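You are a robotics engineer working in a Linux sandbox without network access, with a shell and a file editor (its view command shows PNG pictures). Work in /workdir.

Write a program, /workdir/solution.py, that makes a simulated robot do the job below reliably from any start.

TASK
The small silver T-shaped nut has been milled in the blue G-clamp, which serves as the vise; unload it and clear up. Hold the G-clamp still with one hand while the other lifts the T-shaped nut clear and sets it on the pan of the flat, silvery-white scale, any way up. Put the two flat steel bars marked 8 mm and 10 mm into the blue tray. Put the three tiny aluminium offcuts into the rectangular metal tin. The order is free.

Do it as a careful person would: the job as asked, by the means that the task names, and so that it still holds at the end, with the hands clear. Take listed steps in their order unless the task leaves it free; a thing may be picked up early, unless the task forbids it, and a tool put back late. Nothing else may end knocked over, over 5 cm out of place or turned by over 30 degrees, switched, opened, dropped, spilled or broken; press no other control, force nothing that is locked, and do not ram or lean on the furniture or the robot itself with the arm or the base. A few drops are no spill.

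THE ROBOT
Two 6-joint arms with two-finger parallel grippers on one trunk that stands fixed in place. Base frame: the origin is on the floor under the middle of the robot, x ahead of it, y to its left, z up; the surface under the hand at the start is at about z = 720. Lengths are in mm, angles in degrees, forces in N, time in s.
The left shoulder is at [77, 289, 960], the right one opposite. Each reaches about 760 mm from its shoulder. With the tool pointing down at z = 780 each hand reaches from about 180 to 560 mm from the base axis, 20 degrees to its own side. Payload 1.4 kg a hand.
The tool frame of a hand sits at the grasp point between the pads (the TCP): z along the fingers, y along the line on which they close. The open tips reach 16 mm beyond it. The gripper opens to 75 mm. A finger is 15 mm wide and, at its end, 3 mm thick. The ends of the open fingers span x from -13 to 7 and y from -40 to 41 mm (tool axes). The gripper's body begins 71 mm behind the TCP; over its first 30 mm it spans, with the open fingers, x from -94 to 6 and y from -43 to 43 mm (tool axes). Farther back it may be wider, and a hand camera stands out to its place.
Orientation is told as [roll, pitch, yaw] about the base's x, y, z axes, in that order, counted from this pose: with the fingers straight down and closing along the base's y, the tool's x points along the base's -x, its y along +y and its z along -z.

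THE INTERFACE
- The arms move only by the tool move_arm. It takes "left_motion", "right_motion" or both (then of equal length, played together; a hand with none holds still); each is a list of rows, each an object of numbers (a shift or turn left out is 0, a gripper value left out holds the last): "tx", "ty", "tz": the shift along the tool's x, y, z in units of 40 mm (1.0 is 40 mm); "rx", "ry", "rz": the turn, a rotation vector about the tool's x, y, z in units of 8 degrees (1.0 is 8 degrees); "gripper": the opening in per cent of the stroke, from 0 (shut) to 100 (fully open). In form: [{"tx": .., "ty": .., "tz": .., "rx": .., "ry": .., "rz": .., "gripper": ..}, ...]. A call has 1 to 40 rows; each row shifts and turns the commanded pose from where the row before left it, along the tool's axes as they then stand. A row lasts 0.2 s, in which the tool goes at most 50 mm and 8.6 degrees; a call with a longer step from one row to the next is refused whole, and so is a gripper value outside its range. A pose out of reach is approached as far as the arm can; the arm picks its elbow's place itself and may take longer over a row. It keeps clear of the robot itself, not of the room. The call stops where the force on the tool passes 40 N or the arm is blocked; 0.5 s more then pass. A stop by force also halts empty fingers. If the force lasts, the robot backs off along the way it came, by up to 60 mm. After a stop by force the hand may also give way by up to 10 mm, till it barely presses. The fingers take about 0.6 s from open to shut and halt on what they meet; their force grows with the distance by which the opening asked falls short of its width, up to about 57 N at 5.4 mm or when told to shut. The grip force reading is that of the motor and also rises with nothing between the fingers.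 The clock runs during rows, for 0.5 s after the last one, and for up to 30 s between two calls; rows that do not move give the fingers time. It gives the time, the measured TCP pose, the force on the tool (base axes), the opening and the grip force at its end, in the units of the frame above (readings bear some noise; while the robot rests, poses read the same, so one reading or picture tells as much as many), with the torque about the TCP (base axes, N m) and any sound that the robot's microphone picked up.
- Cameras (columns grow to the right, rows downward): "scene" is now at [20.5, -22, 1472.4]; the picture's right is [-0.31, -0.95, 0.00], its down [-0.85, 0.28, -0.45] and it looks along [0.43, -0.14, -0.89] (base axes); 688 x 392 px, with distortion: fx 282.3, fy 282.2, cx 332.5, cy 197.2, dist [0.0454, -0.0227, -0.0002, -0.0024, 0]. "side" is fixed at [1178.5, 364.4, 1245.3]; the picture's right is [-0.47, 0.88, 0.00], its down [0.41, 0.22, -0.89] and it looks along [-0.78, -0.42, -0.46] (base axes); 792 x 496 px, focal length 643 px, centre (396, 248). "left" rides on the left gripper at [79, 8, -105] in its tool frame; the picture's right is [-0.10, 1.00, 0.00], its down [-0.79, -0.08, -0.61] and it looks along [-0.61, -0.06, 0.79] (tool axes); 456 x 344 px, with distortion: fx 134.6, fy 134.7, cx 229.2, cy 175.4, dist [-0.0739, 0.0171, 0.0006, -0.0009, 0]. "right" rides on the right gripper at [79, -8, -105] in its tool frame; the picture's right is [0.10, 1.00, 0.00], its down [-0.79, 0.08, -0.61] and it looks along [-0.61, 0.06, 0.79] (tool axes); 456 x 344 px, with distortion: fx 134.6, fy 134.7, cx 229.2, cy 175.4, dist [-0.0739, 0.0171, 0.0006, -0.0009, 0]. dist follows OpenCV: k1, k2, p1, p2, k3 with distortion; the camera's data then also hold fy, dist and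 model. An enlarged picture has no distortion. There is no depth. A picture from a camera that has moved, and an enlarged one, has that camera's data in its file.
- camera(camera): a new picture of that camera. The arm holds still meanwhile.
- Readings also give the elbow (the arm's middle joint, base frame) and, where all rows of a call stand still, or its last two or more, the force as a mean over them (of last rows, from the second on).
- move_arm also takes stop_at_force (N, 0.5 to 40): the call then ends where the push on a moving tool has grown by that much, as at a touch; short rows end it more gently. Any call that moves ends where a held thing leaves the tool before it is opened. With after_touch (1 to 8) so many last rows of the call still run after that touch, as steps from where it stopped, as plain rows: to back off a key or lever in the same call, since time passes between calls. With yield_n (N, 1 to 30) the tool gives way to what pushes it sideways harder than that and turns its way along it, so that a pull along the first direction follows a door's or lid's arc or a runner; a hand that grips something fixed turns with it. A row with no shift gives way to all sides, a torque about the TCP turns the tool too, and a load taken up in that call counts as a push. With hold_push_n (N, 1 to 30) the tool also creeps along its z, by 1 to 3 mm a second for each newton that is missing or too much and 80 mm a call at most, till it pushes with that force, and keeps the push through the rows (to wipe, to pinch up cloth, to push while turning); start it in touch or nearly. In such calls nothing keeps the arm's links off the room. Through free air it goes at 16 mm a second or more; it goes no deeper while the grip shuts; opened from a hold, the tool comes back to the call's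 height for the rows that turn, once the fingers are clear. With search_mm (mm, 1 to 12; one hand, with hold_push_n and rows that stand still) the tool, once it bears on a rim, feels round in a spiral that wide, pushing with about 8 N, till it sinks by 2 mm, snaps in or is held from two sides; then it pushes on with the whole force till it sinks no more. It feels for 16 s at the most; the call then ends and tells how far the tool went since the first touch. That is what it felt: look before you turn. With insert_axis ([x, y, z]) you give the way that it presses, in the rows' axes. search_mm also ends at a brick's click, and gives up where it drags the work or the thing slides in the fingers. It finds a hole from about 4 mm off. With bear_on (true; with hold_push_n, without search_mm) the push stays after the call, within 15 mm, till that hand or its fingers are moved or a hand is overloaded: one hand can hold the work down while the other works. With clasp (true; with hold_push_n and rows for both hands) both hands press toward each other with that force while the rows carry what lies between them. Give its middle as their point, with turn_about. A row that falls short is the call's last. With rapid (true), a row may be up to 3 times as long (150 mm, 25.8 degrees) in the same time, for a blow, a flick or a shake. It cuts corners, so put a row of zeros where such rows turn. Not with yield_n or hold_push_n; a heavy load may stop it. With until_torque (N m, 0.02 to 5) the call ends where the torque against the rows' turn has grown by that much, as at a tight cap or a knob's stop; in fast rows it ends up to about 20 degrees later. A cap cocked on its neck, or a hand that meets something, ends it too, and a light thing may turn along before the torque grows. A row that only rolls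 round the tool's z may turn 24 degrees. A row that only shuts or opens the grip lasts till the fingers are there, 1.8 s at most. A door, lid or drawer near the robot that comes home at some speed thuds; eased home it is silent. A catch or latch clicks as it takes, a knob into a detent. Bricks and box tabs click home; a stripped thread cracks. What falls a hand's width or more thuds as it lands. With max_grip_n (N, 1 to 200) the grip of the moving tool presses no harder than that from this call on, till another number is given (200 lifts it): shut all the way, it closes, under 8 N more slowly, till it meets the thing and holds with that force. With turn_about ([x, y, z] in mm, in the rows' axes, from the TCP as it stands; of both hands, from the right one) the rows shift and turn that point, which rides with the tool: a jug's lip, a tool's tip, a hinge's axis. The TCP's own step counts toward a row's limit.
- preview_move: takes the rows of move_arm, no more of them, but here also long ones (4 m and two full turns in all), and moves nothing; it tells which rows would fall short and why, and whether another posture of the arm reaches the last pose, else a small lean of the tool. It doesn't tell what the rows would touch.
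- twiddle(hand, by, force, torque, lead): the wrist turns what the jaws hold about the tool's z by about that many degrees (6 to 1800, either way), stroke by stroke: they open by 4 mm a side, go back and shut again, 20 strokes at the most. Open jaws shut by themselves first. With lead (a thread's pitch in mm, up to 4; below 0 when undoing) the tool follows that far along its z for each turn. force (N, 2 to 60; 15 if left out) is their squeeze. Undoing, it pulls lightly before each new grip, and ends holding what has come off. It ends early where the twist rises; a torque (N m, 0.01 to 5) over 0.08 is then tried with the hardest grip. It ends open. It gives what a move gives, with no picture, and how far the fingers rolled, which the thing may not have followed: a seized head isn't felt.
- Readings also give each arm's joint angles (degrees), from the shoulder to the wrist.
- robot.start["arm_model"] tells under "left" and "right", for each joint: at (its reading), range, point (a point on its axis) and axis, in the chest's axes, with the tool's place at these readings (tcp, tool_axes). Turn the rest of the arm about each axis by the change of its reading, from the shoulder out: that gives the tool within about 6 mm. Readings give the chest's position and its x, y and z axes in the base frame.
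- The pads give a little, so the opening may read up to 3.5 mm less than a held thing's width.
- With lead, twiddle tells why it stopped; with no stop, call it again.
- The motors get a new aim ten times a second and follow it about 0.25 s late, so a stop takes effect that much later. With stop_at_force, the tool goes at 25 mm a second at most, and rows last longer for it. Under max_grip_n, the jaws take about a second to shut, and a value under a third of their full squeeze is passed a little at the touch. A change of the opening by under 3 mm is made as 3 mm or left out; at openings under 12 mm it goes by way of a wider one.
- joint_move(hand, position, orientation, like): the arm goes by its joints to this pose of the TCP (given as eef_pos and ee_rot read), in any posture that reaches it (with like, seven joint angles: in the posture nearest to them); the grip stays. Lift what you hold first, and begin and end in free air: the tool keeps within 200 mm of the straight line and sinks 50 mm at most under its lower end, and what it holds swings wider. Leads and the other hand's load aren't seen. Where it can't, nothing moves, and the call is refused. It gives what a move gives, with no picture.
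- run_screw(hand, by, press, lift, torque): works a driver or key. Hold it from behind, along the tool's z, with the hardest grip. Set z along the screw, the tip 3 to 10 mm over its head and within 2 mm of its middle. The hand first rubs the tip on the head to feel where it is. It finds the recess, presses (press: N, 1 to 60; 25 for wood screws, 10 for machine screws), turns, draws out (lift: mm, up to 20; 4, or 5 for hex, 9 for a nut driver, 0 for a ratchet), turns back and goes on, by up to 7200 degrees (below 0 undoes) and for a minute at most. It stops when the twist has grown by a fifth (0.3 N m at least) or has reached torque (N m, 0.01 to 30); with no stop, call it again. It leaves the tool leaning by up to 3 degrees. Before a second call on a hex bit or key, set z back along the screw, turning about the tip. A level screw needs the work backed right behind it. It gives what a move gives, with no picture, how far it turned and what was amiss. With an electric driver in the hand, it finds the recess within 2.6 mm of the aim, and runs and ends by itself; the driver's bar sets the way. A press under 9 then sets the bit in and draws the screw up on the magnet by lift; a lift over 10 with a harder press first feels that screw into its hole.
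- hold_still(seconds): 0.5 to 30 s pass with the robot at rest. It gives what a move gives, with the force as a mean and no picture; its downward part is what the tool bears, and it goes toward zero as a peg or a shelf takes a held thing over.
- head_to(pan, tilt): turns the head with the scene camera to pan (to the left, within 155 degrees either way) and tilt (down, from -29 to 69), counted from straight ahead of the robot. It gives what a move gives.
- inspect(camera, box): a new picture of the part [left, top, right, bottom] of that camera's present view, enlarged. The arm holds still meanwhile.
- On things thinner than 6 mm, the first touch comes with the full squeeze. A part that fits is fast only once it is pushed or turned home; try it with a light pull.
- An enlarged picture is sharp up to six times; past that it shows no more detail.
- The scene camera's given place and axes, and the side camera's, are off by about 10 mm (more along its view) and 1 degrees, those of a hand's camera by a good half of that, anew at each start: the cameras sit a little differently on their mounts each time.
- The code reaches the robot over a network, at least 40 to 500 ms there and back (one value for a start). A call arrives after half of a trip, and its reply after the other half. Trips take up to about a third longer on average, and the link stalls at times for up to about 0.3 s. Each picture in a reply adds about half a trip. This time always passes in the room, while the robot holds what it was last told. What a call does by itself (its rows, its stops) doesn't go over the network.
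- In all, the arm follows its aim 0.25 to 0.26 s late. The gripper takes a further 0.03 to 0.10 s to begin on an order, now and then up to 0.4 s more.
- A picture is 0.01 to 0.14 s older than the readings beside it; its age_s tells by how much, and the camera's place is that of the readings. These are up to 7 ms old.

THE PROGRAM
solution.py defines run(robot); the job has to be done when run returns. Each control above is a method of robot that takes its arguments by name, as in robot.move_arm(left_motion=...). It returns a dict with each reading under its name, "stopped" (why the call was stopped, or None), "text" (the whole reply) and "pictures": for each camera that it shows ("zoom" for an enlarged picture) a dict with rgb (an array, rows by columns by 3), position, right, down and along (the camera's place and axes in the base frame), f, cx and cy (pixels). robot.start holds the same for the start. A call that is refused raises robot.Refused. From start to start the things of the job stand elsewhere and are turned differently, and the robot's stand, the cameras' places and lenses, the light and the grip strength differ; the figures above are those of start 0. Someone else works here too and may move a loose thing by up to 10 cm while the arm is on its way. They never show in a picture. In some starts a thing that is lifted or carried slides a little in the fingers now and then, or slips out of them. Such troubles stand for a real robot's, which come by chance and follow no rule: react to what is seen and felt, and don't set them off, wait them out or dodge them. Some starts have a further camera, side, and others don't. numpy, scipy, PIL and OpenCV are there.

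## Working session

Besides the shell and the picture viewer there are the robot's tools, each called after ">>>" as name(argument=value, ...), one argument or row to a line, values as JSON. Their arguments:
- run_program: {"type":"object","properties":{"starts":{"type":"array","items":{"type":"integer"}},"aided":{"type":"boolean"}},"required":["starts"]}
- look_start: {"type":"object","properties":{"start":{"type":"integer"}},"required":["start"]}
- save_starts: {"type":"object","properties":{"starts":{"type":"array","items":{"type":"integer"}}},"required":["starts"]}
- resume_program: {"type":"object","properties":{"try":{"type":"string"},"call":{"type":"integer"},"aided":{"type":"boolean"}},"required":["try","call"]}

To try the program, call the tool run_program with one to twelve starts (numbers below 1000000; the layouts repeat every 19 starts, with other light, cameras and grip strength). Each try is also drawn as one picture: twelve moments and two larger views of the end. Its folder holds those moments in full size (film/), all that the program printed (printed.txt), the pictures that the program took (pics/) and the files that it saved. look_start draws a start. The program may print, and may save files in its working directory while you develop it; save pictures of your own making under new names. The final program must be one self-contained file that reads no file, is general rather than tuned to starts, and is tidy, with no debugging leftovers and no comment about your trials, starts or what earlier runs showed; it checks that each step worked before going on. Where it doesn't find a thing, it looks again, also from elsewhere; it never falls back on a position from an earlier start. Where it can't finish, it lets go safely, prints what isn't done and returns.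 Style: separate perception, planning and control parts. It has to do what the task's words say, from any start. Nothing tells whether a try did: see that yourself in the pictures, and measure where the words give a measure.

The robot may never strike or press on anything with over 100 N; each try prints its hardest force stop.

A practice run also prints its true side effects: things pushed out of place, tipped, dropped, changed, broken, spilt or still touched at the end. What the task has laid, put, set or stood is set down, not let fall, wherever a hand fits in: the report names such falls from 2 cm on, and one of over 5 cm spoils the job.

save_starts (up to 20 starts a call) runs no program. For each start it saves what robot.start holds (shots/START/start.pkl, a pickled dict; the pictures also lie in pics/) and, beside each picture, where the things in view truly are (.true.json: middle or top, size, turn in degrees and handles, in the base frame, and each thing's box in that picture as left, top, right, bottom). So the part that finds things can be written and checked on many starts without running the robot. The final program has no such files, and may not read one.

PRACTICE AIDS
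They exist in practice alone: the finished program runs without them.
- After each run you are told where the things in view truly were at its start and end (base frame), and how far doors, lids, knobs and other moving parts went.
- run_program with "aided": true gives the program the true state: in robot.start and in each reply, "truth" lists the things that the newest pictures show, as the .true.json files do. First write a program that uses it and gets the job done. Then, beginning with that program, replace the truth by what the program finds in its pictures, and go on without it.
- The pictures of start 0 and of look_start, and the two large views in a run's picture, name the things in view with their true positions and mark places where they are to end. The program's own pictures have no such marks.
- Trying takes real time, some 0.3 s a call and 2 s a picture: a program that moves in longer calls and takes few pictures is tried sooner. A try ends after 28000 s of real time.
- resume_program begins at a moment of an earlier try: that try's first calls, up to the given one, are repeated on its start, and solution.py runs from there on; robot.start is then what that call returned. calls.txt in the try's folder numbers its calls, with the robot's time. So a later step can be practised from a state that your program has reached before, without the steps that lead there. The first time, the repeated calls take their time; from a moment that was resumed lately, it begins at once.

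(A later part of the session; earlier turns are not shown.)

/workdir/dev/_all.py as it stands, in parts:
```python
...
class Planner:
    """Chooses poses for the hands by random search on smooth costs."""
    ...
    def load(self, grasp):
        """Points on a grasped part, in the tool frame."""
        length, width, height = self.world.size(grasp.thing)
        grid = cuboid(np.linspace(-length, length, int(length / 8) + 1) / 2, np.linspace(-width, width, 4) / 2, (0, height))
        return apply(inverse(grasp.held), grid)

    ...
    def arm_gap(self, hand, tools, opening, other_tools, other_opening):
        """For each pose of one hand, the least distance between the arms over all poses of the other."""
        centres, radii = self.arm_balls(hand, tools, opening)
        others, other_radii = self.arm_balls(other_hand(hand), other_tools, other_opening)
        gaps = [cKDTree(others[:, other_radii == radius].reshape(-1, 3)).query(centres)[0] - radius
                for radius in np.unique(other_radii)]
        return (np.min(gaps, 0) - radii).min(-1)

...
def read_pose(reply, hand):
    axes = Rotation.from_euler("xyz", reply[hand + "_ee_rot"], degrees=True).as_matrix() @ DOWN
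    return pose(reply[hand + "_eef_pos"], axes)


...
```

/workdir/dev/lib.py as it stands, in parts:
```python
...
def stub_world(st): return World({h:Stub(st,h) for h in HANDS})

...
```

>>> run_program(
  starts=[2001,2003,2004,2005,2006,2007,2008,2009,2010,2011,2012,2013],
  aided=true,
)

```text
start 2001: the program ran to its end; ended at 406 s after 198 calls; force stops 0; side effects: none; picture: runs/019_start2001/film.png
truly, at the start (base frame, mm): g clamp middle [550.0, -240.0, 733.0], turned 0.0 degrees; t-slot nut middle [602.0, -253.0, 729.0], turned -90.0 degrees; parts scale pan top [510.0, -572.0, 738.0], turned 0.0 degrees; steel parallel middle [377.0, -211.0, 725.0], turned -58.0 degrees; hardware tray middle [430.0, -392.0, 735.0], turned 13.0 degrees; steel parallel middle [609.0, -418.0, 724.0], turned 13.0 degrees; aluminium offcut middle [725.0, 91.0, 726.0], turned -153.0 degrees; offcut tin middle [415.0, 126.0, 745.0], turned -141.0 degrees; aluminium offcut middle [558.0, 20.0, 726.0], turned -69.0 degrees; aluminium offcut middle [453.0, -25.0, 726.0], turned -172.0 degrees; parts scale middle [510.0, -590.0, 729.0], turned 0.0 degrees
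truly, at the end (base frame, mm): g clamp middle [550.0, -243.0, 733.0], turned -1.0 degrees; t-slot nut middle [506.0, -571.0, 747.0], turned -125.0 degrees; parts scale pan top [510.0, -572.0, 738.0], turned 0.0 degrees; steel parallel middle [397.0, -399.0, 729.0], turned -49.0 degrees; hardware tray middle [430.0, -392.0, 735.0], turned 13.0 degrees; steel parallel middle [461.0, -383.0, 728.0], turned -47.0 degrees; aluminium offcut middle [381.0, 94.0, 730.0], turned 63.0 degrees; offcut tin middle [415.0, 126.0, 745.0], turned -141.0 degrees; aluminium offcut middle [412.0, 125.0, 730.0], turned -44.0 degrees; aluminium offcut middle [448.0, 153.0, 730.0], turned -138.0 degrees
truly, parts that move: parts scale tare button slides from 0 (shut) to 2 (open) mm: -0 at the start, -0 to -0 on the way, -0 at the end
Done: 3 x offcut to the tin.
Done: 2 x bar to the tray.
Done: 1 x nut to the scale.

start 2003: the program ran to its end; ended at 358 s after 188 calls; force stops 0; side effects: none; picture: runs/019_start2003/film.png
truly, at the start (base frame, mm): g clamp middle [500.0, -86.0, 733.0], turned 0.0 degrees; t-slot nut middle [552.0, -99.0, 729.0], turned -90.0 degrees; parts scale pan top [460.0, -418.0, 738.0], turned 0.0 degrees; steel parallel middle [358.0, 25.0, 725.0], turned 23.0 degrees; hardware tray middle [408.0, -222.0, 735.0], turned 8.0 degrees; steel parallel middle [546.0, -281.0, 724.0], turned -177.0 degrees; aluminium offcut middle [645.0, 293.0, 726.0], turned -108.0 degrees; offcut tin middle [450.0, 191.0, 745.0], turned -17.0 degrees; aluminium offcut middle [380.0, 91.0, 726.0], turned 39.0 degrees; aluminium offcut middle [505.0, 37.0, 726.0], turned -141.0 degrees; parts scale middle [460.0, -436.0, 729.0], turned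 0.0 degrees
truly, at the end (base frame, mm): g clamp middle [501.0, -87.0, 733.0], turned 0.0 degrees; t-slot nut middle [460.0, -420.0, 747.0], turned -106.0 degrees; parts scale pan top [460.0, -418.0, 738.0], turned 0.0 degrees; steel parallel middle [367.0, -219.0, 729.0], turned -82.0 degrees; hardware tray middle [408.0, -222.0, 735.0], turned 8.0 degrees; steel parallel middle [437.0, -217.0, 728.0], turned -177.0 degrees; aluminium offcut middle [488.0, 177.0, 730.0], turned -107.0 degrees; offcut tin middle [450.0, 191.0, 745.0], turned -18.0 degrees; aluminium offcut middle [454.0, 192.0, 730.0], turned 72.0 degrees; aluminium offcut middle [413.0, 203.0, 730.0], turned -108.0 degrees
truly, parts that move: parts scale tare button slides from 0 (shut) to 2 (open) mm: -0 at the start, -0 to -0 on the way, -0 at the end
Done: 3 x offcut to the tin.
Done: 2 x bar to the tray.
Done: 1 x nut to the scale.

start 2004: the program ran to its end; ended at 363 s after 187 calls; force stops 0; side effects: none; picture: runs/019_start2004/film.png
truly, at the start (base frame, mm): g clamp middle [550.0, 30.0, 733.0], turned 0.0 degrees; t-slot nut middle [602.0, 17.0, 729.0], turned -90.0 degrees; parts scale pan top [510.0, -302.0, 738.0], turned 0.0 degrees; steel parallel middle [432.0, 117.0, 725.0], turned -179.0 degrees; hardware tray middle [455.0, -111.0, 735.0], turned -168.0 degrees; steel parallel middle [612.0, -150.0, 724.0], turned -89.0 degrees; aluminium offcut middle [614.0, 298.0, 726.0], turned -151.0 degrees; offcut tin middle [502.0, 363.0, 745.0], turned 89.0 degrees; aluminium offcut middle [492.0, 242.0, 726.0], turned -164.0 degrees; aluminium offcut middle [396.0, 169.0, 726.0], turned -56.0 degrees; parts scale middle [510.0, -320.0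, 729.0], turned 0.0 degrees; parts scale tare button middle [565.0, -406.0, 739.0], slid to -0.0 (shut 0.0, open 2.0)
truly, at the end (base frame, mm): g clamp middle [550.0, 30.0, 733.0], turned 0.0 degrees; t-slot nut middle [511.0, -303.0, 747.0], turned -92.0 degrees; parts scale pan top [510.0, -302.0, 738.0], turned 0.0 degrees; steel parallel middle [499.0, -103.0, 729.0], turned -85.0 degrees; hardware tray middle [455.0, -111.0, 735.0], turned -168.0 degrees; steel parallel middle [427.0, -113.0, 728.0], turned -169.0 degrees; aluminium offcut middle [503.0, 405.0, 730.0], turned -102.0 degrees; offcut tin middle [503.0, 363.0, 745.0], turned 89.0 degrees; aluminium offcut middle [505.0, 324.0, 730.0], turned -10.0 degrees; aluminium offcut middle [503.0, 365.0, 730.0], turned 4.0 degrees
truly, parts that move: parts scale tare button slides from 0 (shut) to 2 (open) mm: -0 at the start, -0 to -0 on the way, -0 at the end
Done: 3 x offcut to the tin.
Done: 2 x bar to the tray.
Done: 1 x nut to the scale.

start 2005: the program ran to its end; ended at 357 s after 184 calls; force stops 0; side effects: none; picture: runs/019_start2005/film.png
truly, at the start (base frame, mm): g clamp middle [450.0, -184.0, 733.0], turned 0.0 degrees; t-slot nut middle [502.0, -197.0, 729.0], turned -90.0 degrees; parts scale pan top [410.0, -516.0, 738.0], turned 0.0 degrees; steel parallel middle [295.0, -52.0, 725.0], turned -104.0 degrees; hardware tray middle [340.0, -332.0, 735.0], turned 15.0 degrees; steel parallel middle [475.0, -336.0, 724.0], turned -65.0 degrees; aluminium offcut middle [521.0, 50.0, 726.0], turned 33.0 degrees; offcut tin middle [339.0, 226.0, 745.0], turned 110.0 degrees; aluminium offcut middle [411.0, 39.0, 726.0], turned 113.0 degrees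; aluminium offcut middle [457.0, 24.0, 726.0], turned -125.0 degrees; spanner middle [610.0, -284.0, 725.0], turned -78.0 degrees; parts scale middle [410.0, -534.0, 729.0], turned 0.0 degrees
truly, at the end (base frame, mm): g clamp middle [449.0, -184.0, 733.0], turned -1.0 degrees; t-slot nut middle [411.0, -517.0, 747.0], turned -125.0 degrees; parts scale pan top [410.0, -516.0, 738.0], turned 0.0 degrees; steel parallel middle [370.0, -325.0, 729.0], turned -164.0 degrees; hardware tray middle [340.0, -332.0, 735.0], turned 15.0 degrees; steel parallel middle [305.0, -346.0, 728.0], turned -71.0 degrees; aluminium offcut middle [330.0, 263.0, 730.0], turned -59.0 degrees; offcut tin middle [344.0, 226.0, 745.0], turned 110.0 degrees; aluminium offcut middle [343.0, 227.0, 730.0], turned 89.0 degrees; aluminium offcut middle [350.0, 193.0, 730.0], turned -62.0 degrees; parts scale middle [410.0, -534.0, 729.0], turned 0.0 degrees
truly, parts that move: parts scale tare button slides from 0 (shut) to 2 (open) mm: -0 at the start, -0 to -0 on the way, -0 at the end
Done: 3 x offcut to the tin.
Done: 2 x bar to the tray.
Done: 1 x nut to the scale.

start 2006: the program ran to its end; ended at 364 s after 184 calls; force stops 0; side effects: none; picture: runs/019_start2006/film.png
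truly, at the start (base frame, mm): g clamp middle [500.0, -53.0, 733.0], turned 0.0 degrees; t-slot nut middle [552.0, -66.0, 729.0], turned -90.0 degrees; parts scale pan top [460.0, -385.0, 738.0], turned 0.0 degrees; steel parallel middle [445.0, 49.0, 725.0], turned 125.0 degrees; hardware tray middle [399.0, -185.0, 735.0], turned 173.0 degrees; steel parallel middle [559.0, -186.0, 724.0], turned -81.0 degrees; aluminium offcut middle [585.0, 114.0, 726.0], turned -140.0 degrees; offcut tin middle [470.0, 255.0, 745.0], turned -136.0 degrees; aluminium offcut middle [534.0, 31.0, 726.0], turned -35.0 degrees; aluminium offcut middle [346.0, 204.0, 726.0], turned -99.0 degrees; parts scale middle [460.0, -403.0, 729.0], turned 0.0 degrees; spanner middle [660.0, -153.0, 725.0], turned -78.0 degrees
truly, at the end (base frame, mm): g clamp middle [502.0, -54.0, 733.0], turned 1.0 degrees; t-slot nut middle [460.0, -387.0, 747.0], turned -103.0 degrees; parts scale pan top [460.0, -385.0, 738.0], turned 0.0 degrees; steel parallel middle [364.0, -182.0, 729.0], turned 52.0 degrees; hardware tray middle [399.0, -185.0, 735.0], turned 173.0 degrees; steel parallel middle [434.0, -186.0, 728.0], turned 49.0 degrees; aluminium offcut middle [473.0, 255.0, 730.0], turned -104.0 degrees; offcut tin middle [472.0, 254.0, 745.0], turned -136.0 degrees; aluminium offcut middle [447.0, 227.0, 730.0], turned 38.0 degrees; aluminium offcut middle [497.0, 279.0, 730.0], turned 42.0 degrees
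truly, parts that move: parts scale tare button slides from 0 (shut) to 2 (open) mm: -0 at the start, -0 to -0 on the way, -0 at the end
Done: 3 x offcut to the tin.
Done: 2 x bar to the tray.
Done: 1 x nut to the scale.

start 2007: the program ran to its end; ended at 385 s after 220 calls; force stops 0; side effects: none; picture: runs/019_start2007/film.png
truly, at the start (base frame, mm): g clamp middle [527.0, 251.0, 733.0], turned 45.0 degrees; t-slot nut middle [573.0, 279.0, 729.0], turned -45.0 degrees; parts scale pan top [733.0, -12.0, 738.0], turned 45.0 degrees; steel parallel middle [401.0, 124.0, 725.0], turned -67.0 degrees; hardware tray middle [580.0, 71.0, 735.0], turned 45.0 degrees; steel parallel middle [689.0, 146.0, 724.0], turned -132.0 degrees; aluminium offcut middle [556.0, 573.0, 726.0], turned -54.0 degrees; offcut tin middle [245.0, 517.0, 745.0], turned 35.0 degrees; aluminium offcut middle [293.0, 343.0, 726.0], turned -80.0 degrees; aluminium offcut middle [275.0, 298.0, 726.0], turned -65.0 degrees
truly, at the end (base frame, mm): g clamp middle [524.0, 252.0, 733.0], turned 48.0 degrees; t-slot nut middle [686.0, -9.0, 747.0], turned -106.0 degrees; parts scale pan top [733.0, -12.0, 738.0], turned 45.0 degrees; steel parallel middle [560.0, 51.0, 729.0], turned -139.0 degrees; hardware tray middle [580.0, 71.0, 735.0], turned 45.0 degrees; steel parallel middle [614.0, 98.0, 728.0], turned 156.0 degrees; aluminium offcut middle [277.0, 542.0, 730.0], turned -49.0 degrees; offcut tin middle [246.0, 522.0, 745.0], turned 36.0 degrees; aluminium offcut middle [243.0, 518.0, 730.0], turned 67.0 degrees; aluminium offcut middle [212.0, 493.0, 730.0], turned 17.0 degrees; aluminium test block middle [148.0, 884.0, 740.0], turned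 -40.0 degrees
truly, parts that move: parts scale tare button slides from 0 (shut) to 2 (open) mm: -0 at the start, -0 to -0 on the way, -0 at the end
Setback: the bar is not where it was.
Done: 3 x offcut to the tin.
Done: 2 x bar to the tray.
Done: 1 x nut to the scale.

start 2008: the program ran to its end; ended at 508 s after 257 calls; force stops 0; side effects: none; picture: runs/019_start2008/film.png
truly, at the start (base frame, mm): g clamp middle [450.0, -189.0, 733.0], turned 0.0 degrees; t-slot nut middle [502.0, -202.0, 729.0], turned -90.0 degrees; parts scale pan top [410.0, -521.0, 738.0], turned 0.0 degrees; steel parallel middle [280.0, -196.0, 725.0], turned 93.0 degrees; hardware tray middle [360.0, -354.0, 735.0], turned 0.0 degrees; steel parallel middle [479.0, -356.0, 724.0], turned 94.0 degrees; aluminium offcut middle [639.0, 9.0, 726.0], turned 159.0 degrees; offcut tin middle [493.0, 116.0, 745.0], turned 14.0 degrees; aluminium offcut middle [513.0, -8.0, 726.0], turned -17.0 degrees; aluminium offcut middle [278.0, 20.0, 726.0], turned 10.0 degrees; parts scale middle [410.0, -539.0, 729.0], turned 0.0 degrees; spanner middle [610.0, -288.0, 725.0], turned -78.0 degrees
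truly, at the end (base frame, mm): g clamp middle [449.0, -188.0, 733.0], turned 1.0 degrees; t-slot nut middle [408.0, -519.0, 747.0], turned -124.0 degrees; parts scale pan top [410.0, -521.0, 738.0], turned 0.0 degrees; steel parallel middle [399.0, -352.0, 729.0], turned -89.0 degrees; hardware tray middle [360.0, -354.0, 735.0], turned 0.0 degrees; steel parallel middle [330.0, -354.0, 728.0], turned -179.0 degrees; aluminium offcut middle [494.0, 125.0, 730.0], turned 121.0 degrees; offcut tin middle [493.0, 116.0, 745.0], turned 14.0 degrees; aluminium offcut middle [534.0, 129.0, 730.0], turned 11.0 degrees; aluminium offcut middle [449.0, 109.0, 730.0], turned 9.0 degrees; parts scale middle [410.0, -539.0, 729.0], turned 0.0 degrees
truly, parts that move: parts scale tare button slides from 0 (shut) to 2 (open) mm: -0 at the start, -0 to -0 on the way, -0 at the end
Setback: the right arm stopped in row 6 (right hand): the held thing left the tool; the commanded pose is now the measured one.
Setback: the right arm stopped in row 6 (right hand): the held thing left the tool; the commanded pose is now the measured one.
Done: 3 x offcut to the tin.
Done: 2 x bar to the tray.
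Done: 1 x nut to the scale.

start 2009: the program ran to its end; ended at 409 s after 210 calls; force stops 0; side effects: none; picture: runs/019_start2009/film.png
truly, at the start (base frame, mm): g clamp middle [500.0, -63.0, 733.0], turned 0.0 degrees; t-slot nut middle [552.0, -76.0, 729.0], turned -90.0 degrees; parts scale pan top [460.0, -395.0, 738.0], turned 0.0 degrees; steel parallel middle [330.0, 19.0, 725.0], turned 162.0 degrees; hardware tray middle [368.0, -192.0, 735.0], turned 7.0 degrees; steel parallel middle [522.0, -213.0, 724.0], turned -42.0 degrees; aluminium offcut middle [644.0, 184.0, 726.0], turned -47.0 degrees; offcut tin middle [540.0, 386.0, 745.0], turned 26.0 degrees; aluminium offcut middle [515.0, 145.0, 726.0], turned -4.0 degrees; aluminium offcut middle [468.0, 225.0, 726.0], turned -123.0 degrees
truly, at the end (base frame, mm): g clamp middle [501.0, -64.0, 733.0], turned 0.0 degrees; t-slot nut middle [460.0, -396.0, 747.0], turned -107.0 degrees; parts scale pan top [460.0, -395.0, 738.0], turned 0.0 degrees; steel parallel middle [339.0, -195.0, 729.0], turned -169.0 degrees; hardware tray middle [368.0, -192.0, 735.0], turned 7.0 degrees; steel parallel middle [409.0, -188.0, 728.0], turned 94.0 degrees; aluminium offcut middle [543.0, 387.0, 730.0], turned 13.0 degrees; offcut tin middle [540.0, 386.0, 745.0], turned 26.0 degrees; aluminium offcut middle [505.0, 370.0, 730.0], turned 24.0 degrees; aluminium offcut middle [575.0, 406.0, 730.0], turned -63.0 degrees
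truly, parts that move: parts scale tare button slides from 0 (shut) to 2 (open) mm: -0 at the start, -0 to -0 on the way, -0 at the end
Setback: the bar is not where it was.
Done: 3 x offcut to the tin.
Done: 2 x bar to the tray.
Done: 1 x nut to the scale.

start 2010: the program ran to its end; ended at 1302 s after 558 calls; force stops 0; side effects: none; picture: runs/019_start2010/film.png
truly, at the start (base frame, mm): g clamp middle [500.0, 26.0, 733.0], turned 0.0 degrees; t-slot nut middle [552.0, 13.0, 729.0], turned -90.0 degrees; parts scale pan top [460.0, -306.0, 738.0], turned 0.0 degrees; steel parallel middle [353.0, 140.0, 725.0], turned -80.0 degrees; hardware tray middle [410.0, -139.0, 735.0], turned 0.0 degrees; steel parallel middle [555.0, -80.0, 724.0], turned -42.0 degrees; aluminium offcut middle [664.0, 237.0, 726.0], turned 101.0 degrees; offcut tin middle [364.0, 321.0, 745.0], turned 66.0 degrees; aluminium offcut middle [511.0, 129.0, 726.0], turned 77.0 degrees; aluminium offcut middle [552.0, 128.0, 726.0], turned 43.0 degrees; parts scale middle [460.0, -324.0, 729.0], turned 0.0 degrees
truly, at the end (base frame, mm): g clamp middle [502.0, 25.0, 733.0], turned 1.0 degrees; t-slot nut middle [463.0, -306.0, 747.0], turned -93.0 degrees; parts scale pan top [460.0, -306.0, 738.0], turned 0.0 degrees; steel parallel middle [379.0, -140.0, 729.0], turned -64.0 degrees; hardware tray middle [411.0, -139.0, 735.0], turned 0.0 degrees; steel parallel middle [453.0, -154.0, 741.0], turned -142.0 degrees; aluminium offcut middle [370.0, 320.0, 730.0], turned 85.0 degrees; offcut tin middle [364.0, 321.0, 745.0], turned 66.0 degrees; aluminium offcut middle [345.0, 284.0, 730.0], turned 150.0 degrees; aluminium offcut middle [379.0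, 356.0, 730.0], turned 66.0 degrees
truly, parts that move: parts scale tare button slides from 0 (shut) to 2 (open) mm: -0 at the start, -0 to -0 on the way, -0 at the end
Setback: the left arm stopped in row 8 (left hand): the held thing left the tool; the commanded pose is now the measured one.
Setback: the bar was lost on the way.
No way was found to take the bar to the tray.
Setback: the right hand missed the bar.
Setback: the bar is not where it was.
No bar was found.
Done: 3 x offcut to the tin.
NOT DONE: 1 x bar to the tray.
Done: 1 x nut to the scale.

start 2011: the program ran to its end; ended at 377 s after 184 calls; force stops 0; side effects: none; picture: runs/019_start2011/film.png
truly, at the start (base frame, mm): g clamp middle [500.0, -64.0, 733.0], turned 0.0 degrees; t-slot nut middle [552.0, -77.0, 729.0], turned -90.0 degrees; parts scale pan top [460.0, -396.0, 738.0], turned 0.0 degrees; steel parallel middle [345.0, -117.0, 725.0], turned 114.0 degrees; hardware tray middle [410.0, -229.0, 735.0], turned 0.0 degrees; steel parallel middle [562.0, -249.0, 724.0], turned 133.0 degrees; aluminium offcut middle [654.0, 194.0, 726.0], turned -108.0 degrees; offcut tin middle [536.0, 244.0, 745.0], turned -73.0 degrees; aluminium offcut middle [507.0, 26.0, 726.0], turned -27.0 degrees; aluminium offcut middle [407.0, 208.0, 726.0], turned -42.0 degrees; parts scale middle [460.0, -414.0, 729.0], turned 0.0 degrees; spanner middle [660.0, -164.0, 725.0], turned -78.0 degrees; parts scale tare button middle [515.0, -500.0, 739.0], slid to -0.0 (shut 0.0, open 2.0)
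truly, at the end (base frame, mm): g clamp middle [498.0, -63.0, 733.0], turned -1.0 degrees; t-slot nut middle [459.0, -397.0, 747.0], turned -104.0 degrees; parts scale pan top [460.0, -396.0, 738.0], turned 0.0 degrees; steel parallel middle [439.0, -228.0, 729.0], turned 3.0 degrees; hardware tray middle [412.0, -229.0, 735.0], turned 0.0 degrees; steel parallel middle [369.0, -233.0, 728.0], turned -86.0 degrees; aluminium offcut middle [550.0, 208.0, 730.0], turned -151.0 degrees; offcut tin middle [537.0, 244.0, 745.0], turned -73.0 degrees; aluminium offcut middle [539.0, 243.0, 730.0], turned -1.0 degrees; aluminium offcut middle [527.0, 283.0, 730.0], turned -156.0 degrees
truly, parts that move: parts scale tare button slides from 0 (shut) to 2 (open) mm: -0 at the start, -0 to -0 on the way, -0 at the end
Done: 3 x offcut to the tin.
Done: 2 x bar to the tray.
Done: 1 x nut to the scale.

start 2012: the program ran to its end; ended at 422 s after 223 calls; force stops 0; side effects: none; picture: runs/019_start2012/film.png
truly, at the start (base frame, mm): g clamp middle [450.0, -133.0, 733.0], turned 0.0 degrees; t-slot nut middle [502.0, -146.0, 729.0], turned -90.0 degrees; parts scale pan top [410.0, -465.0, 738.0], turned 0.0 degrees; steel parallel middle [281.0, -73.0, 725.0], turned 55.0 degrees; hardware tray middle [360.0, -298.0, 735.0], turned 0.0 degrees; steel parallel middle [492.0, -303.0, 724.0], turned 27.0 degrees; aluminium offcut middle [570.0, 102.0, 726.0], turned -153.0 degrees; offcut tin middle [403.0, 213.0, 745.0], turned 105.0 degrees; aluminium offcut middle [354.0, 83.0, 726.0], turned 107.0 degrees; aluminium offcut middle [268.0, 1.0, 726.0], turned -70.0 degrees; parts scale middle [410.0, -483.0, 729.0], turned 0.0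 degrees; spanner middle [610.0, -233.0, 725.0], turned -78.0 degrees; parts scale tare button middle [465.0, -569.0, 739.0], slid to -0.0 (shut 0.0, open 2.0)
truly, at the end (base frame, mm): g clamp middle [449.0, -133.0, 733.0], turned 0.0 degrees; t-slot nut middle [412.0, -464.0, 747.0], turned -116.0 degrees; parts scale pan top [410.0, -465.0, 738.0], turned 0.0 degrees; steel parallel middle [400.0, -298.0, 729.0], turned -89.0 degrees; hardware tray middle [360.0, -298.0, 735.0], turned 0.0 degrees; steel parallel middle [331.0, -294.0, 728.0], turned 0.0 degrees; aluminium offcut middle [405.0, 214.0, 730.0], turned 166.0 degrees; offcut tin middle [403.0, 213.0, 745.0], turned 105.0 degrees; aluminium offcut middle [398.0, 252.0, 730.0], turned 17.0 degrees; aluminium offcut middle [413.0, 179.0, 730.0], turned -60.0 degrees; parts scale middle [410.0, -483.0, 729.0], turned 0.0 degrees
truly, parts that move: parts scale tare button slides from 0 (shut) to 2 (open) mm: -0 at the start, -0 to -0 on the way, -0 at the end
Setback: the right arm stopped in row 5 (right hand): the held thing left the tool; the commanded pose is now the measured one.
Done: 3 x offcut to the tin.
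Done: 2 x bar to the tray.
Done: 1 x nut to the scale.

start 2013: the program ran to its end; ended at 556 s after 316 calls; force stops 1, the hardest at 41 N; side effects: none; picture: runs/019_start2013/film.png
truly, at the start (base frame, mm): g clamp middle [450.0, -100.0, 733.0], turned 0.0 degrees; t-slot nut middle [502.0, -113.0, 729.0], turned -90.0 degrees; parts scale pan top [410.0, -432.0, 738.0], turned 0.0 degrees; steel parallel middle [338.0, 16.0, 725.0], turned -145.0 degrees; hardware tray middle [339.0, -246.0, 735.0], turned 92.0 degrees; steel parallel middle [466.0, -234.0, 724.0], turned 73.0 degrees; aluminium offcut middle [637.0, 129.0, 726.0], turned 12.0 degrees; offcut tin middle [339.0, 256.0, 745.0], turned -155.0 degrees; aluminium offcut middle [463.0, 12.0, 726.0], turned 73.0 degrees; aluminium offcut middle [509.0, 96.0, 726.0], turned 24.0 degrees; parts scale middle [410.0, -450.0, 729.0], turned 0.0 degrees; spanner middle [610.0, -200.0, 725.0], turned -78.0 degrees; parts scale tare button middle [465.0, -536.0, 739.0], slid to -0.0 (shut 0.0, open 2.0)
truly, at the end (base frame, mm): g clamp middle [451.0, -102.0, 733.0], turned 0.0 degrees; t-slot nut middle [407.0, -432.0, 747.0], turned 65.0 degrees; parts scale pan top [409.0, -432.0, 738.0], turned 0.0 degrees; steel parallel middle [339.0, -283.0, 729.0], turned -179.0 degrees; hardware tray middle [339.0, -246.0, 735.0], turned 92.0 degrees; steel parallel middle [340.0, -211.0, 728.0], turned 7.0 degrees; aluminium offcut middle [378.0, 270.0, 730.0], turned 22.0 degrees; offcut tin middle [342.0, 252.0, 745.0], turned -154.0 degrees; aluminium offcut middle [342.0, 254.0, 730.0], turned 61.0 degrees; aluminium offcut middle [305.0, 235.0, 730.0], turned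 22.0 degrees; parts scale middle [409.0, -450.0, 729.0], turned 0.0 degrees
truly, parts that move: parts scale tare button slides from 0 (shut) to 2 (open) mm: -0 at the start, -0 to -0 on the way, -0 at the end
Setback: the bar is not where it was.
Setback: the right arm stopped in row 7 (right hand): the held thing left the tool; the commanded pose is now the measured one.
Setback: the left arm fell short.
Setback: the right arm did not get where it was sent.
Setback: the right arm fell short.
The right hand could not set its load down.
Setback: the right arm stopped in row 11 (right hand): the force on the tool passed its limit at 41 N (the readings are from after the stop) (hand on the other arm); the commanded pose is now the measured one.
Setback: the left arm stopped in row 11 (left hand): the arm was blocked (hand on the other arm); the commanded pose is now the measured one.
Setback: the left arm stopped in row 14 (left hand): the arm was blocked (hand on the other arm); the commanded pose is now the measured one.
Setback: the right arm fell short.
Setback: the left arm did not get where it was sent.
Done: 3 x offcut to the tin.
Done: 2 x bar to the tray.
Done: 1 x nut to the scale.
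```

```bash
cd /workdir; grep -n -v "observe" runs/019_start2013/dbg.txt | sed -n '/TAKE clamp/,$p' | cut -d: -f2- | cut -c1-190 | head -120
```

```text
[176 285s] TAKE clamp left c7.6 l50 r15 s-32 m27 o39 w21
[178 295s]  travel left to [417.2 -66.1 814.2] err [-0.6  0.  -1.5] open 39.9
[181 298s]   step left to [415.7 -66.1 785.2] err [-1.5  0.5 -1.9] ang 0.4 open 39.9
[183 300s]   step left to [416.3 -65.9 758.2] err [1.6 0.2 0.2] ang 0.3 open 39.9
[184 302s]   step left to [415.7 -66.  749.2] err [-1.6  0.6 -1.9] ang 0.4 open 39.9
[185 303s]   step left to [416.5 -66.2 742.9] err [ 0.7  0.9 -0.4] ang 0.4 open 39.9
[186 305s] grip left 0 -> 21.1 force 12.2
[186 305s] TAKE nut right c5.7 l14 r7 s4 m50 o47 w21
[187 312s]  travel right to [ 498.4 -114.5  813.5] err [ 0.7  0.9 -0.7] open 47.5
[190 314s]   step right to [ 498.6 -112.7  784.5] err [-1.   0.  -0.5] ang 0.3 open 47.5
[192 316s]   step right to [ 498.6 -112.7  757.5] err [-0.6 -1.2 -1. ] ang 0.3 open 47.5
[193 317s]   step right to [ 498.8 -112.3  748.9] err [0.8 1.5 1. ] ang 0.4 open 47.5
[194 319s]   step right to [ 498.4 -113.   741.4] err [ 0.2 -0.8  1.3] ang 0.1 open 47.5
[195 320s] grip right 0 -> 21.4 force 52.8
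[196 322s] STOPPED move_arm stopped in row 7 (right hand): the held thing left the tool; the commanded pose is now the measured one
[196 322s] TEXT move_arm stopped in row 7 (right hand): the held thing left the tool; the commanded pose is now the measured one
[196 322s] PRINT Setback: the right arm stopped in row 7 (right hand): the held thing left the tool; the commanded pose is now the measured one.
[197 323s] grip right 37 -> 37.0 force 0.0
[197 323s]  park right
[198 330s]  travel right to [  58.9 -551.9  995.1] err [0.7 1.1 0.6] open 37.0
[200 332s] grip left 37 -> 37.2 force 0.1
[200 332s]  park left
[202 342s]  travel left to [  58.9  550.2 1001.5] err [-0.4 -2.3  4.1] open 37.2
[222 344s] admit scene scale want 1 cands 0.84 0.38 0.33 0.30 -> [ 408. -447.](-2.1 2.8 0°)
[222 344s] admit scene tray want 1 cands 0.82 -1.00 -1.00 -1.00 -> [ 337. -245.](-1.8 1.5 0°)
[222 344s] admit scene clamp want 1 cands 0.89 0.29 0.29 0.23 -> [ 450. -100.](-0.7 0.9 -0°)
[222 344s] admit scene tin want 1 cands 0.87 0.49 0.31 0.27 -> [340. 255.](-1.6 3.4 -0°)
[222 344s] admit scene nut want 1 cands 0.75 0.25 0.17 0.14 -> [ 496. -117.](-0.5 1.4 -1°)
[222 344s] TAKE clamp left c9.8 l49 r12 s1 m31 o31 w11
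[224 374s]  travel left to [ 373.5 -122.   817.4] err [-0.1 -2.3 -0.8] open 31.2
[227 376s]   step left to [ 373.7 -121.9  788.4] err [ 0.1 -0.2 -0.5] ang 0.2 open 31.2
[229 378s]   step left to [ 373.2 -121.7  761.4] err [-2.   4.6 -5.4] ang 1.0 open 31.2
[230 380s]   step left to [ 374.  -122.9  753.6] err [ 0.6 -0.7  0.4] ang 0.2 open 31.2
[231 381s]   step left to [ 373.4 -122.1  746. ] err [-1.1  0.5 -1.4] ang 0.5 open 31.2
[232 383s] grip left 0 -> 10.7 force 22.1
[232 383s] TAKE nut right c5.4 l20 r-6 s-3 m41 o38 w21
[233 390s]  travel right to [ 495.7 -114.4  812.9] err [ 0.5  1.7 -0.7] open 40.0
[236 392s]   step right to [ 494.7 -114.5  783.9] err [ 0.5 -1.  -1.4] ang 0.1 open 40.0
[238 394s]   step right to [ 495.6 -115.   756.9] err [ 0.1 -0.3 -0.5] ang 0.1 open 40.0
[239 395s]   step right to [ 495.5 -114.9  748.1] err [-2.2  0.7 -1.7] ang 0.5 open 40.0
[240 397s]   step right to [ 496.4 -115.2  741.8] err [-1.5 -0.2  1.2] ang 0.3 open 40.0
[241 398s] grip right 0 -> 21.3 force 52.3
[242 400s]   step right to [ 496.7 -114.8  810.9] err [-0.7 -1.2 -3.7] ang 0.8 open 21.1
[243 401s] grip left 27 -> 26.7 force 0.0
[243 401s]  park left
[244 403s] TEXT move_arm left hand out of reach, approached as far as the arm can: row 8 (row 8: the arm would meet the other arm; short by 6.0 mm and 1.0 degrees)
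[244 403s] PRINT Setback: the left arm fell short.
[245 404s] PRINT Setback: the right arm did not get where it was sent.
[246 406s]  travel right to [ 494.9 -115.5  814.9] err [21.9 10.4  6.5] open 21.1
[247 407s] TEXT move_arm right hand out of reach, approached as far as the arm can: row 1 (row 1: the arm would meet the other arm; short by 8.0 mm and 2.0 degrees)
[247 407s] PRINT Setback: the right arm fell short.
[247 407s] PRINT The right hand could not set its load down.
[248 408s] grip right 37 -> 37.2 force 0.1
[248 408s]  park right
[249 410s] STOPPED move_arm stopped in row 11 (right hand): the force on the tool passed its limit at 41 N (the readings are from after the stop) (hand on the other arm); the commanded pose 
[249 410s] PRINT Setback: the right arm stopped in row 11 (right hand): the force on the tool passed its limit at 41 N (the readings are from after the stop) (hand on the other arm); the com
[249 410s]  park left
[250 413s] STOPPED move_arm stopped in row 11 (left hand): the arm was blocked (hand on the other arm); the commanded pose is now the measured one
[250 413s] PRINT Setback: the left arm stopped in row 11 (left hand): the arm was blocked (hand on the other arm); the commanded pose is now the measured one.
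[250 413s]  park left
[251 416s] STOPPED move_arm stopped in row 14 (left hand): the arm was blocked (hand on the other arm); the commanded pose is now the measured one
[251 416s] PRINT Setback: the left arm stopped in row 14 (left hand): the arm was blocked (hand on the other arm); the commanded pose is now the measured one.
[251 416s]  park right
[252 421s] TEXT move_arm right hand out of reach, approached as far as the arm can: row 20 (row 20: the arm would meet the robot's body; short by 25.0 mm and 2.0 degrees)
[252 421s] PRINT Setback: the right arm fell short.
[252 421s]  park left
[253 430s] PRINT Setback: the left arm did not get where it was sent.
[253 430s]  park right
[254 435s]  travel right to [  58.2 -549.9  994.9] err [2.2 4.5 0.8] open 37.2
[255 436s]  park left
[256 437s]  travel left to [  58.5  550.4 1001.3] err [-1.8 -2.4 -1.5] open 26.7
[272 439s] admit scene scale want 1 cands 0.83 0.39 0.35 0.29 -> [ 407. -447.](-2.2 2.8 0°)
[272 439s] admit scene tray want 1 cands 0.85 -1.00 -1.00 -1.00 -> [ 337. -245.](-1.7 1.3 0°)
[272 439s] admit scene clamp want 1 cands 0.92 0.40 0.39 0.23 -> [450. -99.](-1.1 0.9 -0°)
[272 439s] admit scene tin want 1 cands 0.91 0.44 0.33 0.25 -> [341. 255.](-0.5 2.9 -1°)
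[272 439s] admit scene nut want 1 cands 0.40 0.30 0.24 0.21 -> 
[273 454s]  travel right to [ 516.3 -108.7  826.3] err [-1.9  1.7 -0.2] open 37.2
[275 454s] admit right nut want 1 cands 0.51#3 0.51#3 0.33#2 0.28#3 -> 
[276 461s]  travel right to [ 488.7 -110.8  881.7] err [-0.2  1.2 -1.9] open 37.2
[278 461s] admit right nut want 1 cands 0.72#3 0.36#1 0.34#4 0.33#4 -> [442. -87.]#3(-0.0 0.5 0°)
[278 461s]  park right
[279 484s]  travel right to [  59.5 -551.9  993.4] err [0.5 1.5 0.2] open 37.2
[280 485s] TAKE clamp left c8.1 l51 r-5 s0 m37 o32 w11
[282 495s]  travel left to [ 368.8 -119.1  815.3] err [-0.7 -1.7 -0.5] open 32.7
[285 497s]   step left to [ 368.2 -118.9  786.3] err [-1.1  0.5 -1.7] ang 0.2 open 32.7
[287 499s]   step left to [ 368.1 -118.8  759.3] err [-1.4  2.1 -1.7] ang 0.8 open 32.7
[288 500s]   step left to [ 368.6 -119.6  750.9] err [0.7 1.3 0.3] ang 0.2 open 32.7
[289 502s]   step left to [ 368.1 -119.8  743.5] err [-0.7  0.7 -1. ] ang 0.3 open 32.7
[290 504s] grip left 0 -> 10.7 force 15.8
[290 504s] TAKE nut right c28.0 l27 r11 s0 m33 o30 w22
[291 512s]  travel right to [444.8 -93.  813.7] err [ 2.   0.9 -1.1] open 30.1
[294 515s]   step right to [444.7 -93.4 784.7] err [-0.8  0.7 -1.5] ang 0.4 open 30.1
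[296 517s]   step right to [444.8 -93.5 757.7] err [-0.5 -0.6 -0.9] ang 0.2 open 30.1
[297 518s]   step right to [445.  -93.3 749. ] err [-0.6  0.6 -1.1] ang 0.1 open 30.1
[298 519s]   step right to [445.2 -93.6 742.3] err [ 1.5 -0.1  1. ] ang 0.3 open 30.1
[299 520s] grip right 0 -> 22.2 force 52.8
[300 522s]   step right to [447.5 -93.5 811.8] err [-0.5 -1.4 -2.7] ang 0.4 open 22.2
[300 522s] SET scale c0.0 [ 1. 18. 19.]
[301 529s]  travel right to [ 400.1 -429.2  832.6] err [-2.2  0.2 -1.7] open 22.2
[303 530s]   step right to [ 400.4 -429.4  805.6] err [-3.3  0.6 -4. ] ang 0.6 open 22.2
[304 532s]   step right to [ 401.6 -429.7  779.8] err [-3.2  2.2 -3.8] ang 0.8 open 22.2
[305 533s]   step right to [ 402.4 -430.4  769.9] err [-3.2  1.  -3.3] ang 0.8 open 22.2
[306 534s]   step right to [ 402.8 -430.5  763.3] err [-2.   2.  -2.5] ang 0.8 open 22.2
[307 536s] grip right 38 -> 38.2 force 0.1
[308 538s]   step right to [ 404.3 -430.1  833.9] err [-0.1  0.5  0.3] ang 0.3 open 38.2
[310 538s] admit right nut want 1 cands 0.72#3@18 -> [ 405. -430.]#3@18(-1.6 1.7 -1°)
[310 538s]  park right
[311 543s]  travel right to [  57.9 -552.8  993.6] err [ 0.9 -0.   0.8] open 38.2
[313 545s] grip left 27 -> 26.7 force 0.1
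[313 545s]  park left
[315 555s]  travel left to [  58.1  550.8 1000.9] err [-0.7 -0.8  0.1] open 26.7
[316 556s] PRINT Done: 3 x offcut to the tin.
[316 556s] PRINT Done: 2 x bar to the tray.
[316 556s] PRINT Done: 1 x nut to the scale.
[316 556s] END cpu 111 real 1013 mem 608
```

```bash
cd /workdir; for s in 2007 2009 2013; do grep -B4 "not where it was" runs/019_start$s/dbg.txt | cut -c1-210; echo; done; cat > dev/p8.py <<'E'
from rp import *
L=pickle.load(open('runs/019_start2013/log.pkl','rb'));W=stub_world(L[0][2]);P=Planner(W)
for i in (231,240,242,244,245,246,247,249,250,251):
    r=L[i][2];print(i,P.arm_gap('left',read_pose(r,'left')[None],27,read_pose(r,'right')[None],22),r['left_eef_pos'],r['right_eef_pos'])
E
python3 dev/p8.py
```

```text
[134 235s]  travel left to [672.7 146.9 813.8] err [ 1.5 -0.9 -0. ] open 61.9
[136 235s] observe left scale 0.84/69(-7.8 9.2 1°) tray 1.00/57(-6.2 7.6 0°) bar 0.88/172(-6.1 7.1 1°)
[137 237s]   step left to [672.6 146.7 766.8] err [-0.8  0.6  1.3] ang 0.1 open 61.9
[138 237s] observe left scale 0.96/24(-7.8 9.1 1°) tray 1.00/29(-6.2 7.5 0°) bar 0.39/37(-6.1 7.0 1°)
[138 237s] PRINT Setback: the bar is not where it was.

[108 203s]  travel right to [339.9  21.3 810.5] err [ 0.  -1.  -1.1] open 60.0
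[110 203s] observe right scale 0.86/43 tray 0.98/109(10.0 1.9 -0°) clamp 0.75/134(11.0 1.3 -0°) nut 0.62/36(10.8 1.7 -0°) bar 0.93/197(9.1 2.5 0°) bar 0.57/18(9.5 1.7 0°)
[111 207s]   step right to [339.7  21.2 763.5] err [-0.6 -1.9 -2. ] ang 0.4 open 60.0
[112 207s] observe right tray 1.00/35(9.9 2.0 -0°) clamp 0.80/76(11.0 1.4 -0°) nut 0.67/34(10.8 1.7 -0°) bar 0.10/103(-78.9 -36.5 2°)
[112 207s] PRINT Setback: the bar is not where it was.

[109 180s]  travel right to [ 473.8 -233.7  810.5] err [ 0.7 -0.4 -1.4] open 58.9
[111 180s] observe right scale 1.00/5(8.1 2.0 0°) tray 0.73/143(8.3 1.1 0°) clamp 0.58/170(9.2 0.7 -0°) nut 0.70/112(8.7 1.2 -0°) bar 0.80/193(8.2 1.2 -0°) bar 0.88/41(8.2 1.1 -1°)
[112 183s]   step right to [ 473.9 -233.5  763.5] err [-1.1 -0.3 -2.1] ang 0.3 open 58.9
[113 183s] observe right tray 0.84/68(8.4 1.2 0°) clamp 0.62/111(9.2 0.8 -0°) nut 0.74/82(8.8 1.3 -0°) bar 0.02/101(-51.7 44.3 9°) bar 0.85/33(8.3 1.2 -1°)
[113 183s] PRINT Setback: the bar is not where it was.

231 [349.68] [372.6, -128.6, 748.2] [60.4, -550.4, 999.6]
240 [33.66] [372.6, -128.0, 745.7] [496.5, -116.3, 740.6]
242 [40.61] [372.6, -127.9, 745.7] [497.8, -117.2, 805.0]
244 [-0.36] [421.8, -68.1, 819.9] [527.0, -95.0, 812.9]
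245 [0.05] [422.6, -67.2, 821.8] [528.0, -94.6, 815.3]
246 [-2.29] [417.2, -73.7, 825.5] [519.0, -106.1, 819.2]
247 [-1.28] [416.3, -74.0, 825.0] [519.5, -105.4, 818.7]
249 [-4.75] [441.3, -214.5, 913.7] [519.3, -231.5, 858.9]
250 [-1.12] [479.5, -163.7, 915.9] [605.4, -191.2, 869.4]
251 [1.51] [521.5, -39.4, 991.1] [641.7, -103.9, 901.2]
```

```bash
cd /workdir; grep -v "observe\|  step\| travel\|grip\| park" runs/019_start2010/dbg.txt | sed -n '/TAKE bar/,$p' | cut -c1-170 | head -70
```

```text
[177 403s] TAKE bar left c0.0 l21 r0 s0 m41 o58 w34
[187 427s] SET tray c0.1 [-34.   2.   6.]
[197 442s] admit left bar want 1 cands 0.73@4 -> [ 375. -136.]@4(-3.6 4.4 0°)
[197 442s] TAKE bar left c0.5 l30 r0 s-1 m2 o58 w34
[208 465s] SET tray c0.0 [36.  1.  5.]
[209 469s] STOPPED move_arm stopped in row 8 (left hand): the held thing left the tool; the commanded pose is now the measured one
[209 469s] TEXT move_arm stopped in row 8 (left hand): the held thing left the tool; the commanded pose is now the measured one
[209 469s] PRINT Setback: the left arm stopped in row 8 (left hand): the held thing left the tool; the commanded pose is now the measured one.
[209 469s] PRINT Setback: the bar was lost on the way.
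[232 484s] admit scene scale want 1 cands 0.79 0.45 0.38 0.31 -> [ 461. -322.]
[232 484s] admit scene tray want 1 cands 0.84 0.45 -1.00 -1.00 -> [ 411. -137.](-0.4 2.2 0°)
[232 484s] admit scene clamp want 1 cands 0.91 0.39 0.26 0.18 -> [498.  29.](-1.5 3.4 0°)
[232 484s] admit scene tin want 1 cands 0.93 0.34 0.33 0.32 -> [359. 327.](-4.9 6.0 0°)
[232 484s] admit scene nut want 1 cands 0.80 0.28 0.28 0.14 -> [551.  18.](-0.9 4.6 0°)
[232 484s] admit scene bar want 1 cands 0.38 0.36 0.08 0.01 -> 
[235 509s] admit right bar want 1 cands 0.30@4 0.20@18 0.15 0.07@4 -> 
[238 515s] admit right bar want 1 cands 0.29 0.20 0.20@18 0.18@4 -> 
[241 523s] admit right bar want 1 cands 0.28@18 0.22@4 0.16@4 0.12 -> 
[244 530s] admit right bar want 1 cands 0.21@18 -0.05@18 -0.21@4 -> 
[247 535s] admit right bar want 1 cands 0.39 0.23@18 0.23@4 0.19 -> 
[252 551s] admit left bar want 1 cands 0.04@4 0.04 -0.17@4 -0.31 -> 
[257 565s] admit right bar want 1 cands 0.29 0.18 0.17 0.11 -> 
[260 571s] admit right bar want 1 cands -0.03 -0.42 -0.59 -0.79 -> 
[263 577s] admit right bar want 1 cands 0.12@4 0.03@4 0.02 -0.03@4 -> 
[268 596s] admit left bar want 1 cands 0.07 -0.01 -0.04 -0.33@4 -> 
[271 602s] admit left bar want 1 cands 0.05 0.04 -0.18 -0.34@4 -> 
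[282 627s] admit right bar want 1 cands 0.18@18 -> 
[285 633s] admit right bar want 1 cands 0.21@4 0.17@18 0.13 0.11 -> 
[290 653s] admit left bar want 1 cands -0.07 -0.16 -0.18 -0.35 -> 
[293 659s] admit left bar want 1 cands 0.22@4 -4.73@4 -> 
[296 665s] admit left bar want 1 cands 0.08 0.06 -0.16 -> 
[301 680s] admit right bar want 1 cands 0.73 0.53 0.28 0.20 -> [ 754. -678.]
[301 680s] PRINT No way was found to take the bar to the tray.
[303 716s] TAKE clamp left c12.3 l51 r18 s-7 m34 o45 w21
[312 738s] TAKE nut right c7.0 l26 r8 s5 m23 o48 w22
[322 761s] SET scale c0.0 [ 1. 17. 19.]
[332 777s] admit right nut want 1 cands 0.87@18 -> [ 464. -304.]@18(0.7 1.9 1°)
[357 801s] admit scene scale want 1 cands 0.86 0.41 0.36 0.30 -> [ 461. -319.]
[357 801s] admit scene tray want 1 cands 0.86 0.43 -1.00 -1.00 -> [ 411. -135.](-0.2 4.5 0°)
[357 801s] admit scene clamp want 1 cands 0.92 0.31 0.24 0.21 -> [501.  31.](-1.0 5.9 0°)
[357 801s] admit scene tin want 1 cands 0.95 0.38 0.36 0.33 -> [360. 328.](-4.4 6.5 -0°)
[357 801s] admit scene bar want 1 cands 0.23 0.22 0.07 0.06 -> 
[360 826s] admit right bar want 1 cands 0.32@4 0.23@18 0.14 0.12@4 -> 
[363 832s] admit right bar want 1 cands 0.27 0.12@18 0.10@4 0.08@4 -> 
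[366 841s] admit right bar want 1 cands 0.39@4 0.27@18 0.20@4 0.18 -> 
[369 847s] admit right bar want 1 cands 0.17@18 0.07@18 -0.03@4 -0.48 -> 
[372 853s] admit right bar want 1 cands 0.38 0.21@18 0.10@4 0.05 -> 
[377 870s] admit left bar want 1 cands 0.13@4 -0.08 -0.08 -0.31@4 -> 
[382 884s] admit right bar want 1 cands 0.59 0.31 0.26 0.14 -> [ 344. -716.]
[382 884s] TAKE bar right c1.2 l20 r0 s2 m39 o59 w34
[394 907s] PRINT Setback: the right hand missed the bar.
[411 916s] admit scene scale want 1 cands 0.84 0.42 0.36 0.29 -> [ 465. -321.]
[411 916s] admit scene tray want 1 cands 0.83 0.39 -1.00 -1.00 -> [ 414. -136.](3.2 2.9 0°)
[411 916s] admit scene clamp want 1 cands 0.92 0.37 0.27 0.24 -> [504.  30.](2.2 4.5 0°)
[411 916s] admit scene tin want 1 cands 0.88 0.31 0.28 0.26 -> [363. 328.](-1.0 6.6 -0°)
[411 916s] admit scene bar want 1 cands 0.34 0.32 0.27 0.11 -> 
[414 934s] admit right bar want 1 cands 0.48 0.33 -0.28 -0.44 -> 
[417 940s] admit right bar want 1 cands 0.26 0.08 -0.08 -0.28 -> 
[420 947s] admit right bar want 1 cands 0.52 0.49 0.18 -0.17 -> 
[423 954s] admit right bar want 1 cands 0.22@18 0.15 0.11@18 0.07@18 -> 
[426 960s] admit right bar want 1 cands 0.36 0.20@18 0.18@4 0.11@4 -> 
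[431 977s] admit left bar want 1 cands -0.01 -0.05 -0.26@4 -0.51 -> 
[436 992s] admit right bar want 1 cands -0.01 -0.05 -0.08 -0.20 -> 
[439 998s] admit right bar want 1 cands 0.09 -0.01 -0.21 -0.92 -> 
[442 1003s] admit right bar want 1 cands 0.59 0.26@4 0.04 -0.05 -> [453.  13.]
[444 1016s] TAKE bar left c2.2 l17 r1 s6 m44 o60 w34
[447 1025s] PRINT Setback: the bar is not where it was.
[468 1038s] admit scene scale want 1 cands 0.77 0.45 0.45 0.31 -> [ 463. -321.]
[468 1038s] admit scene tray want 1 cands 0.84 -1.00 -1.00 -1.00 -> [ 413. -136.](2.0 2.8 0°)
[468 1038s] admit scene clamp want 1 cands 0.91 0.34 0.28 0.26 -> [503.  29.](1.1 4.3 0°)
```

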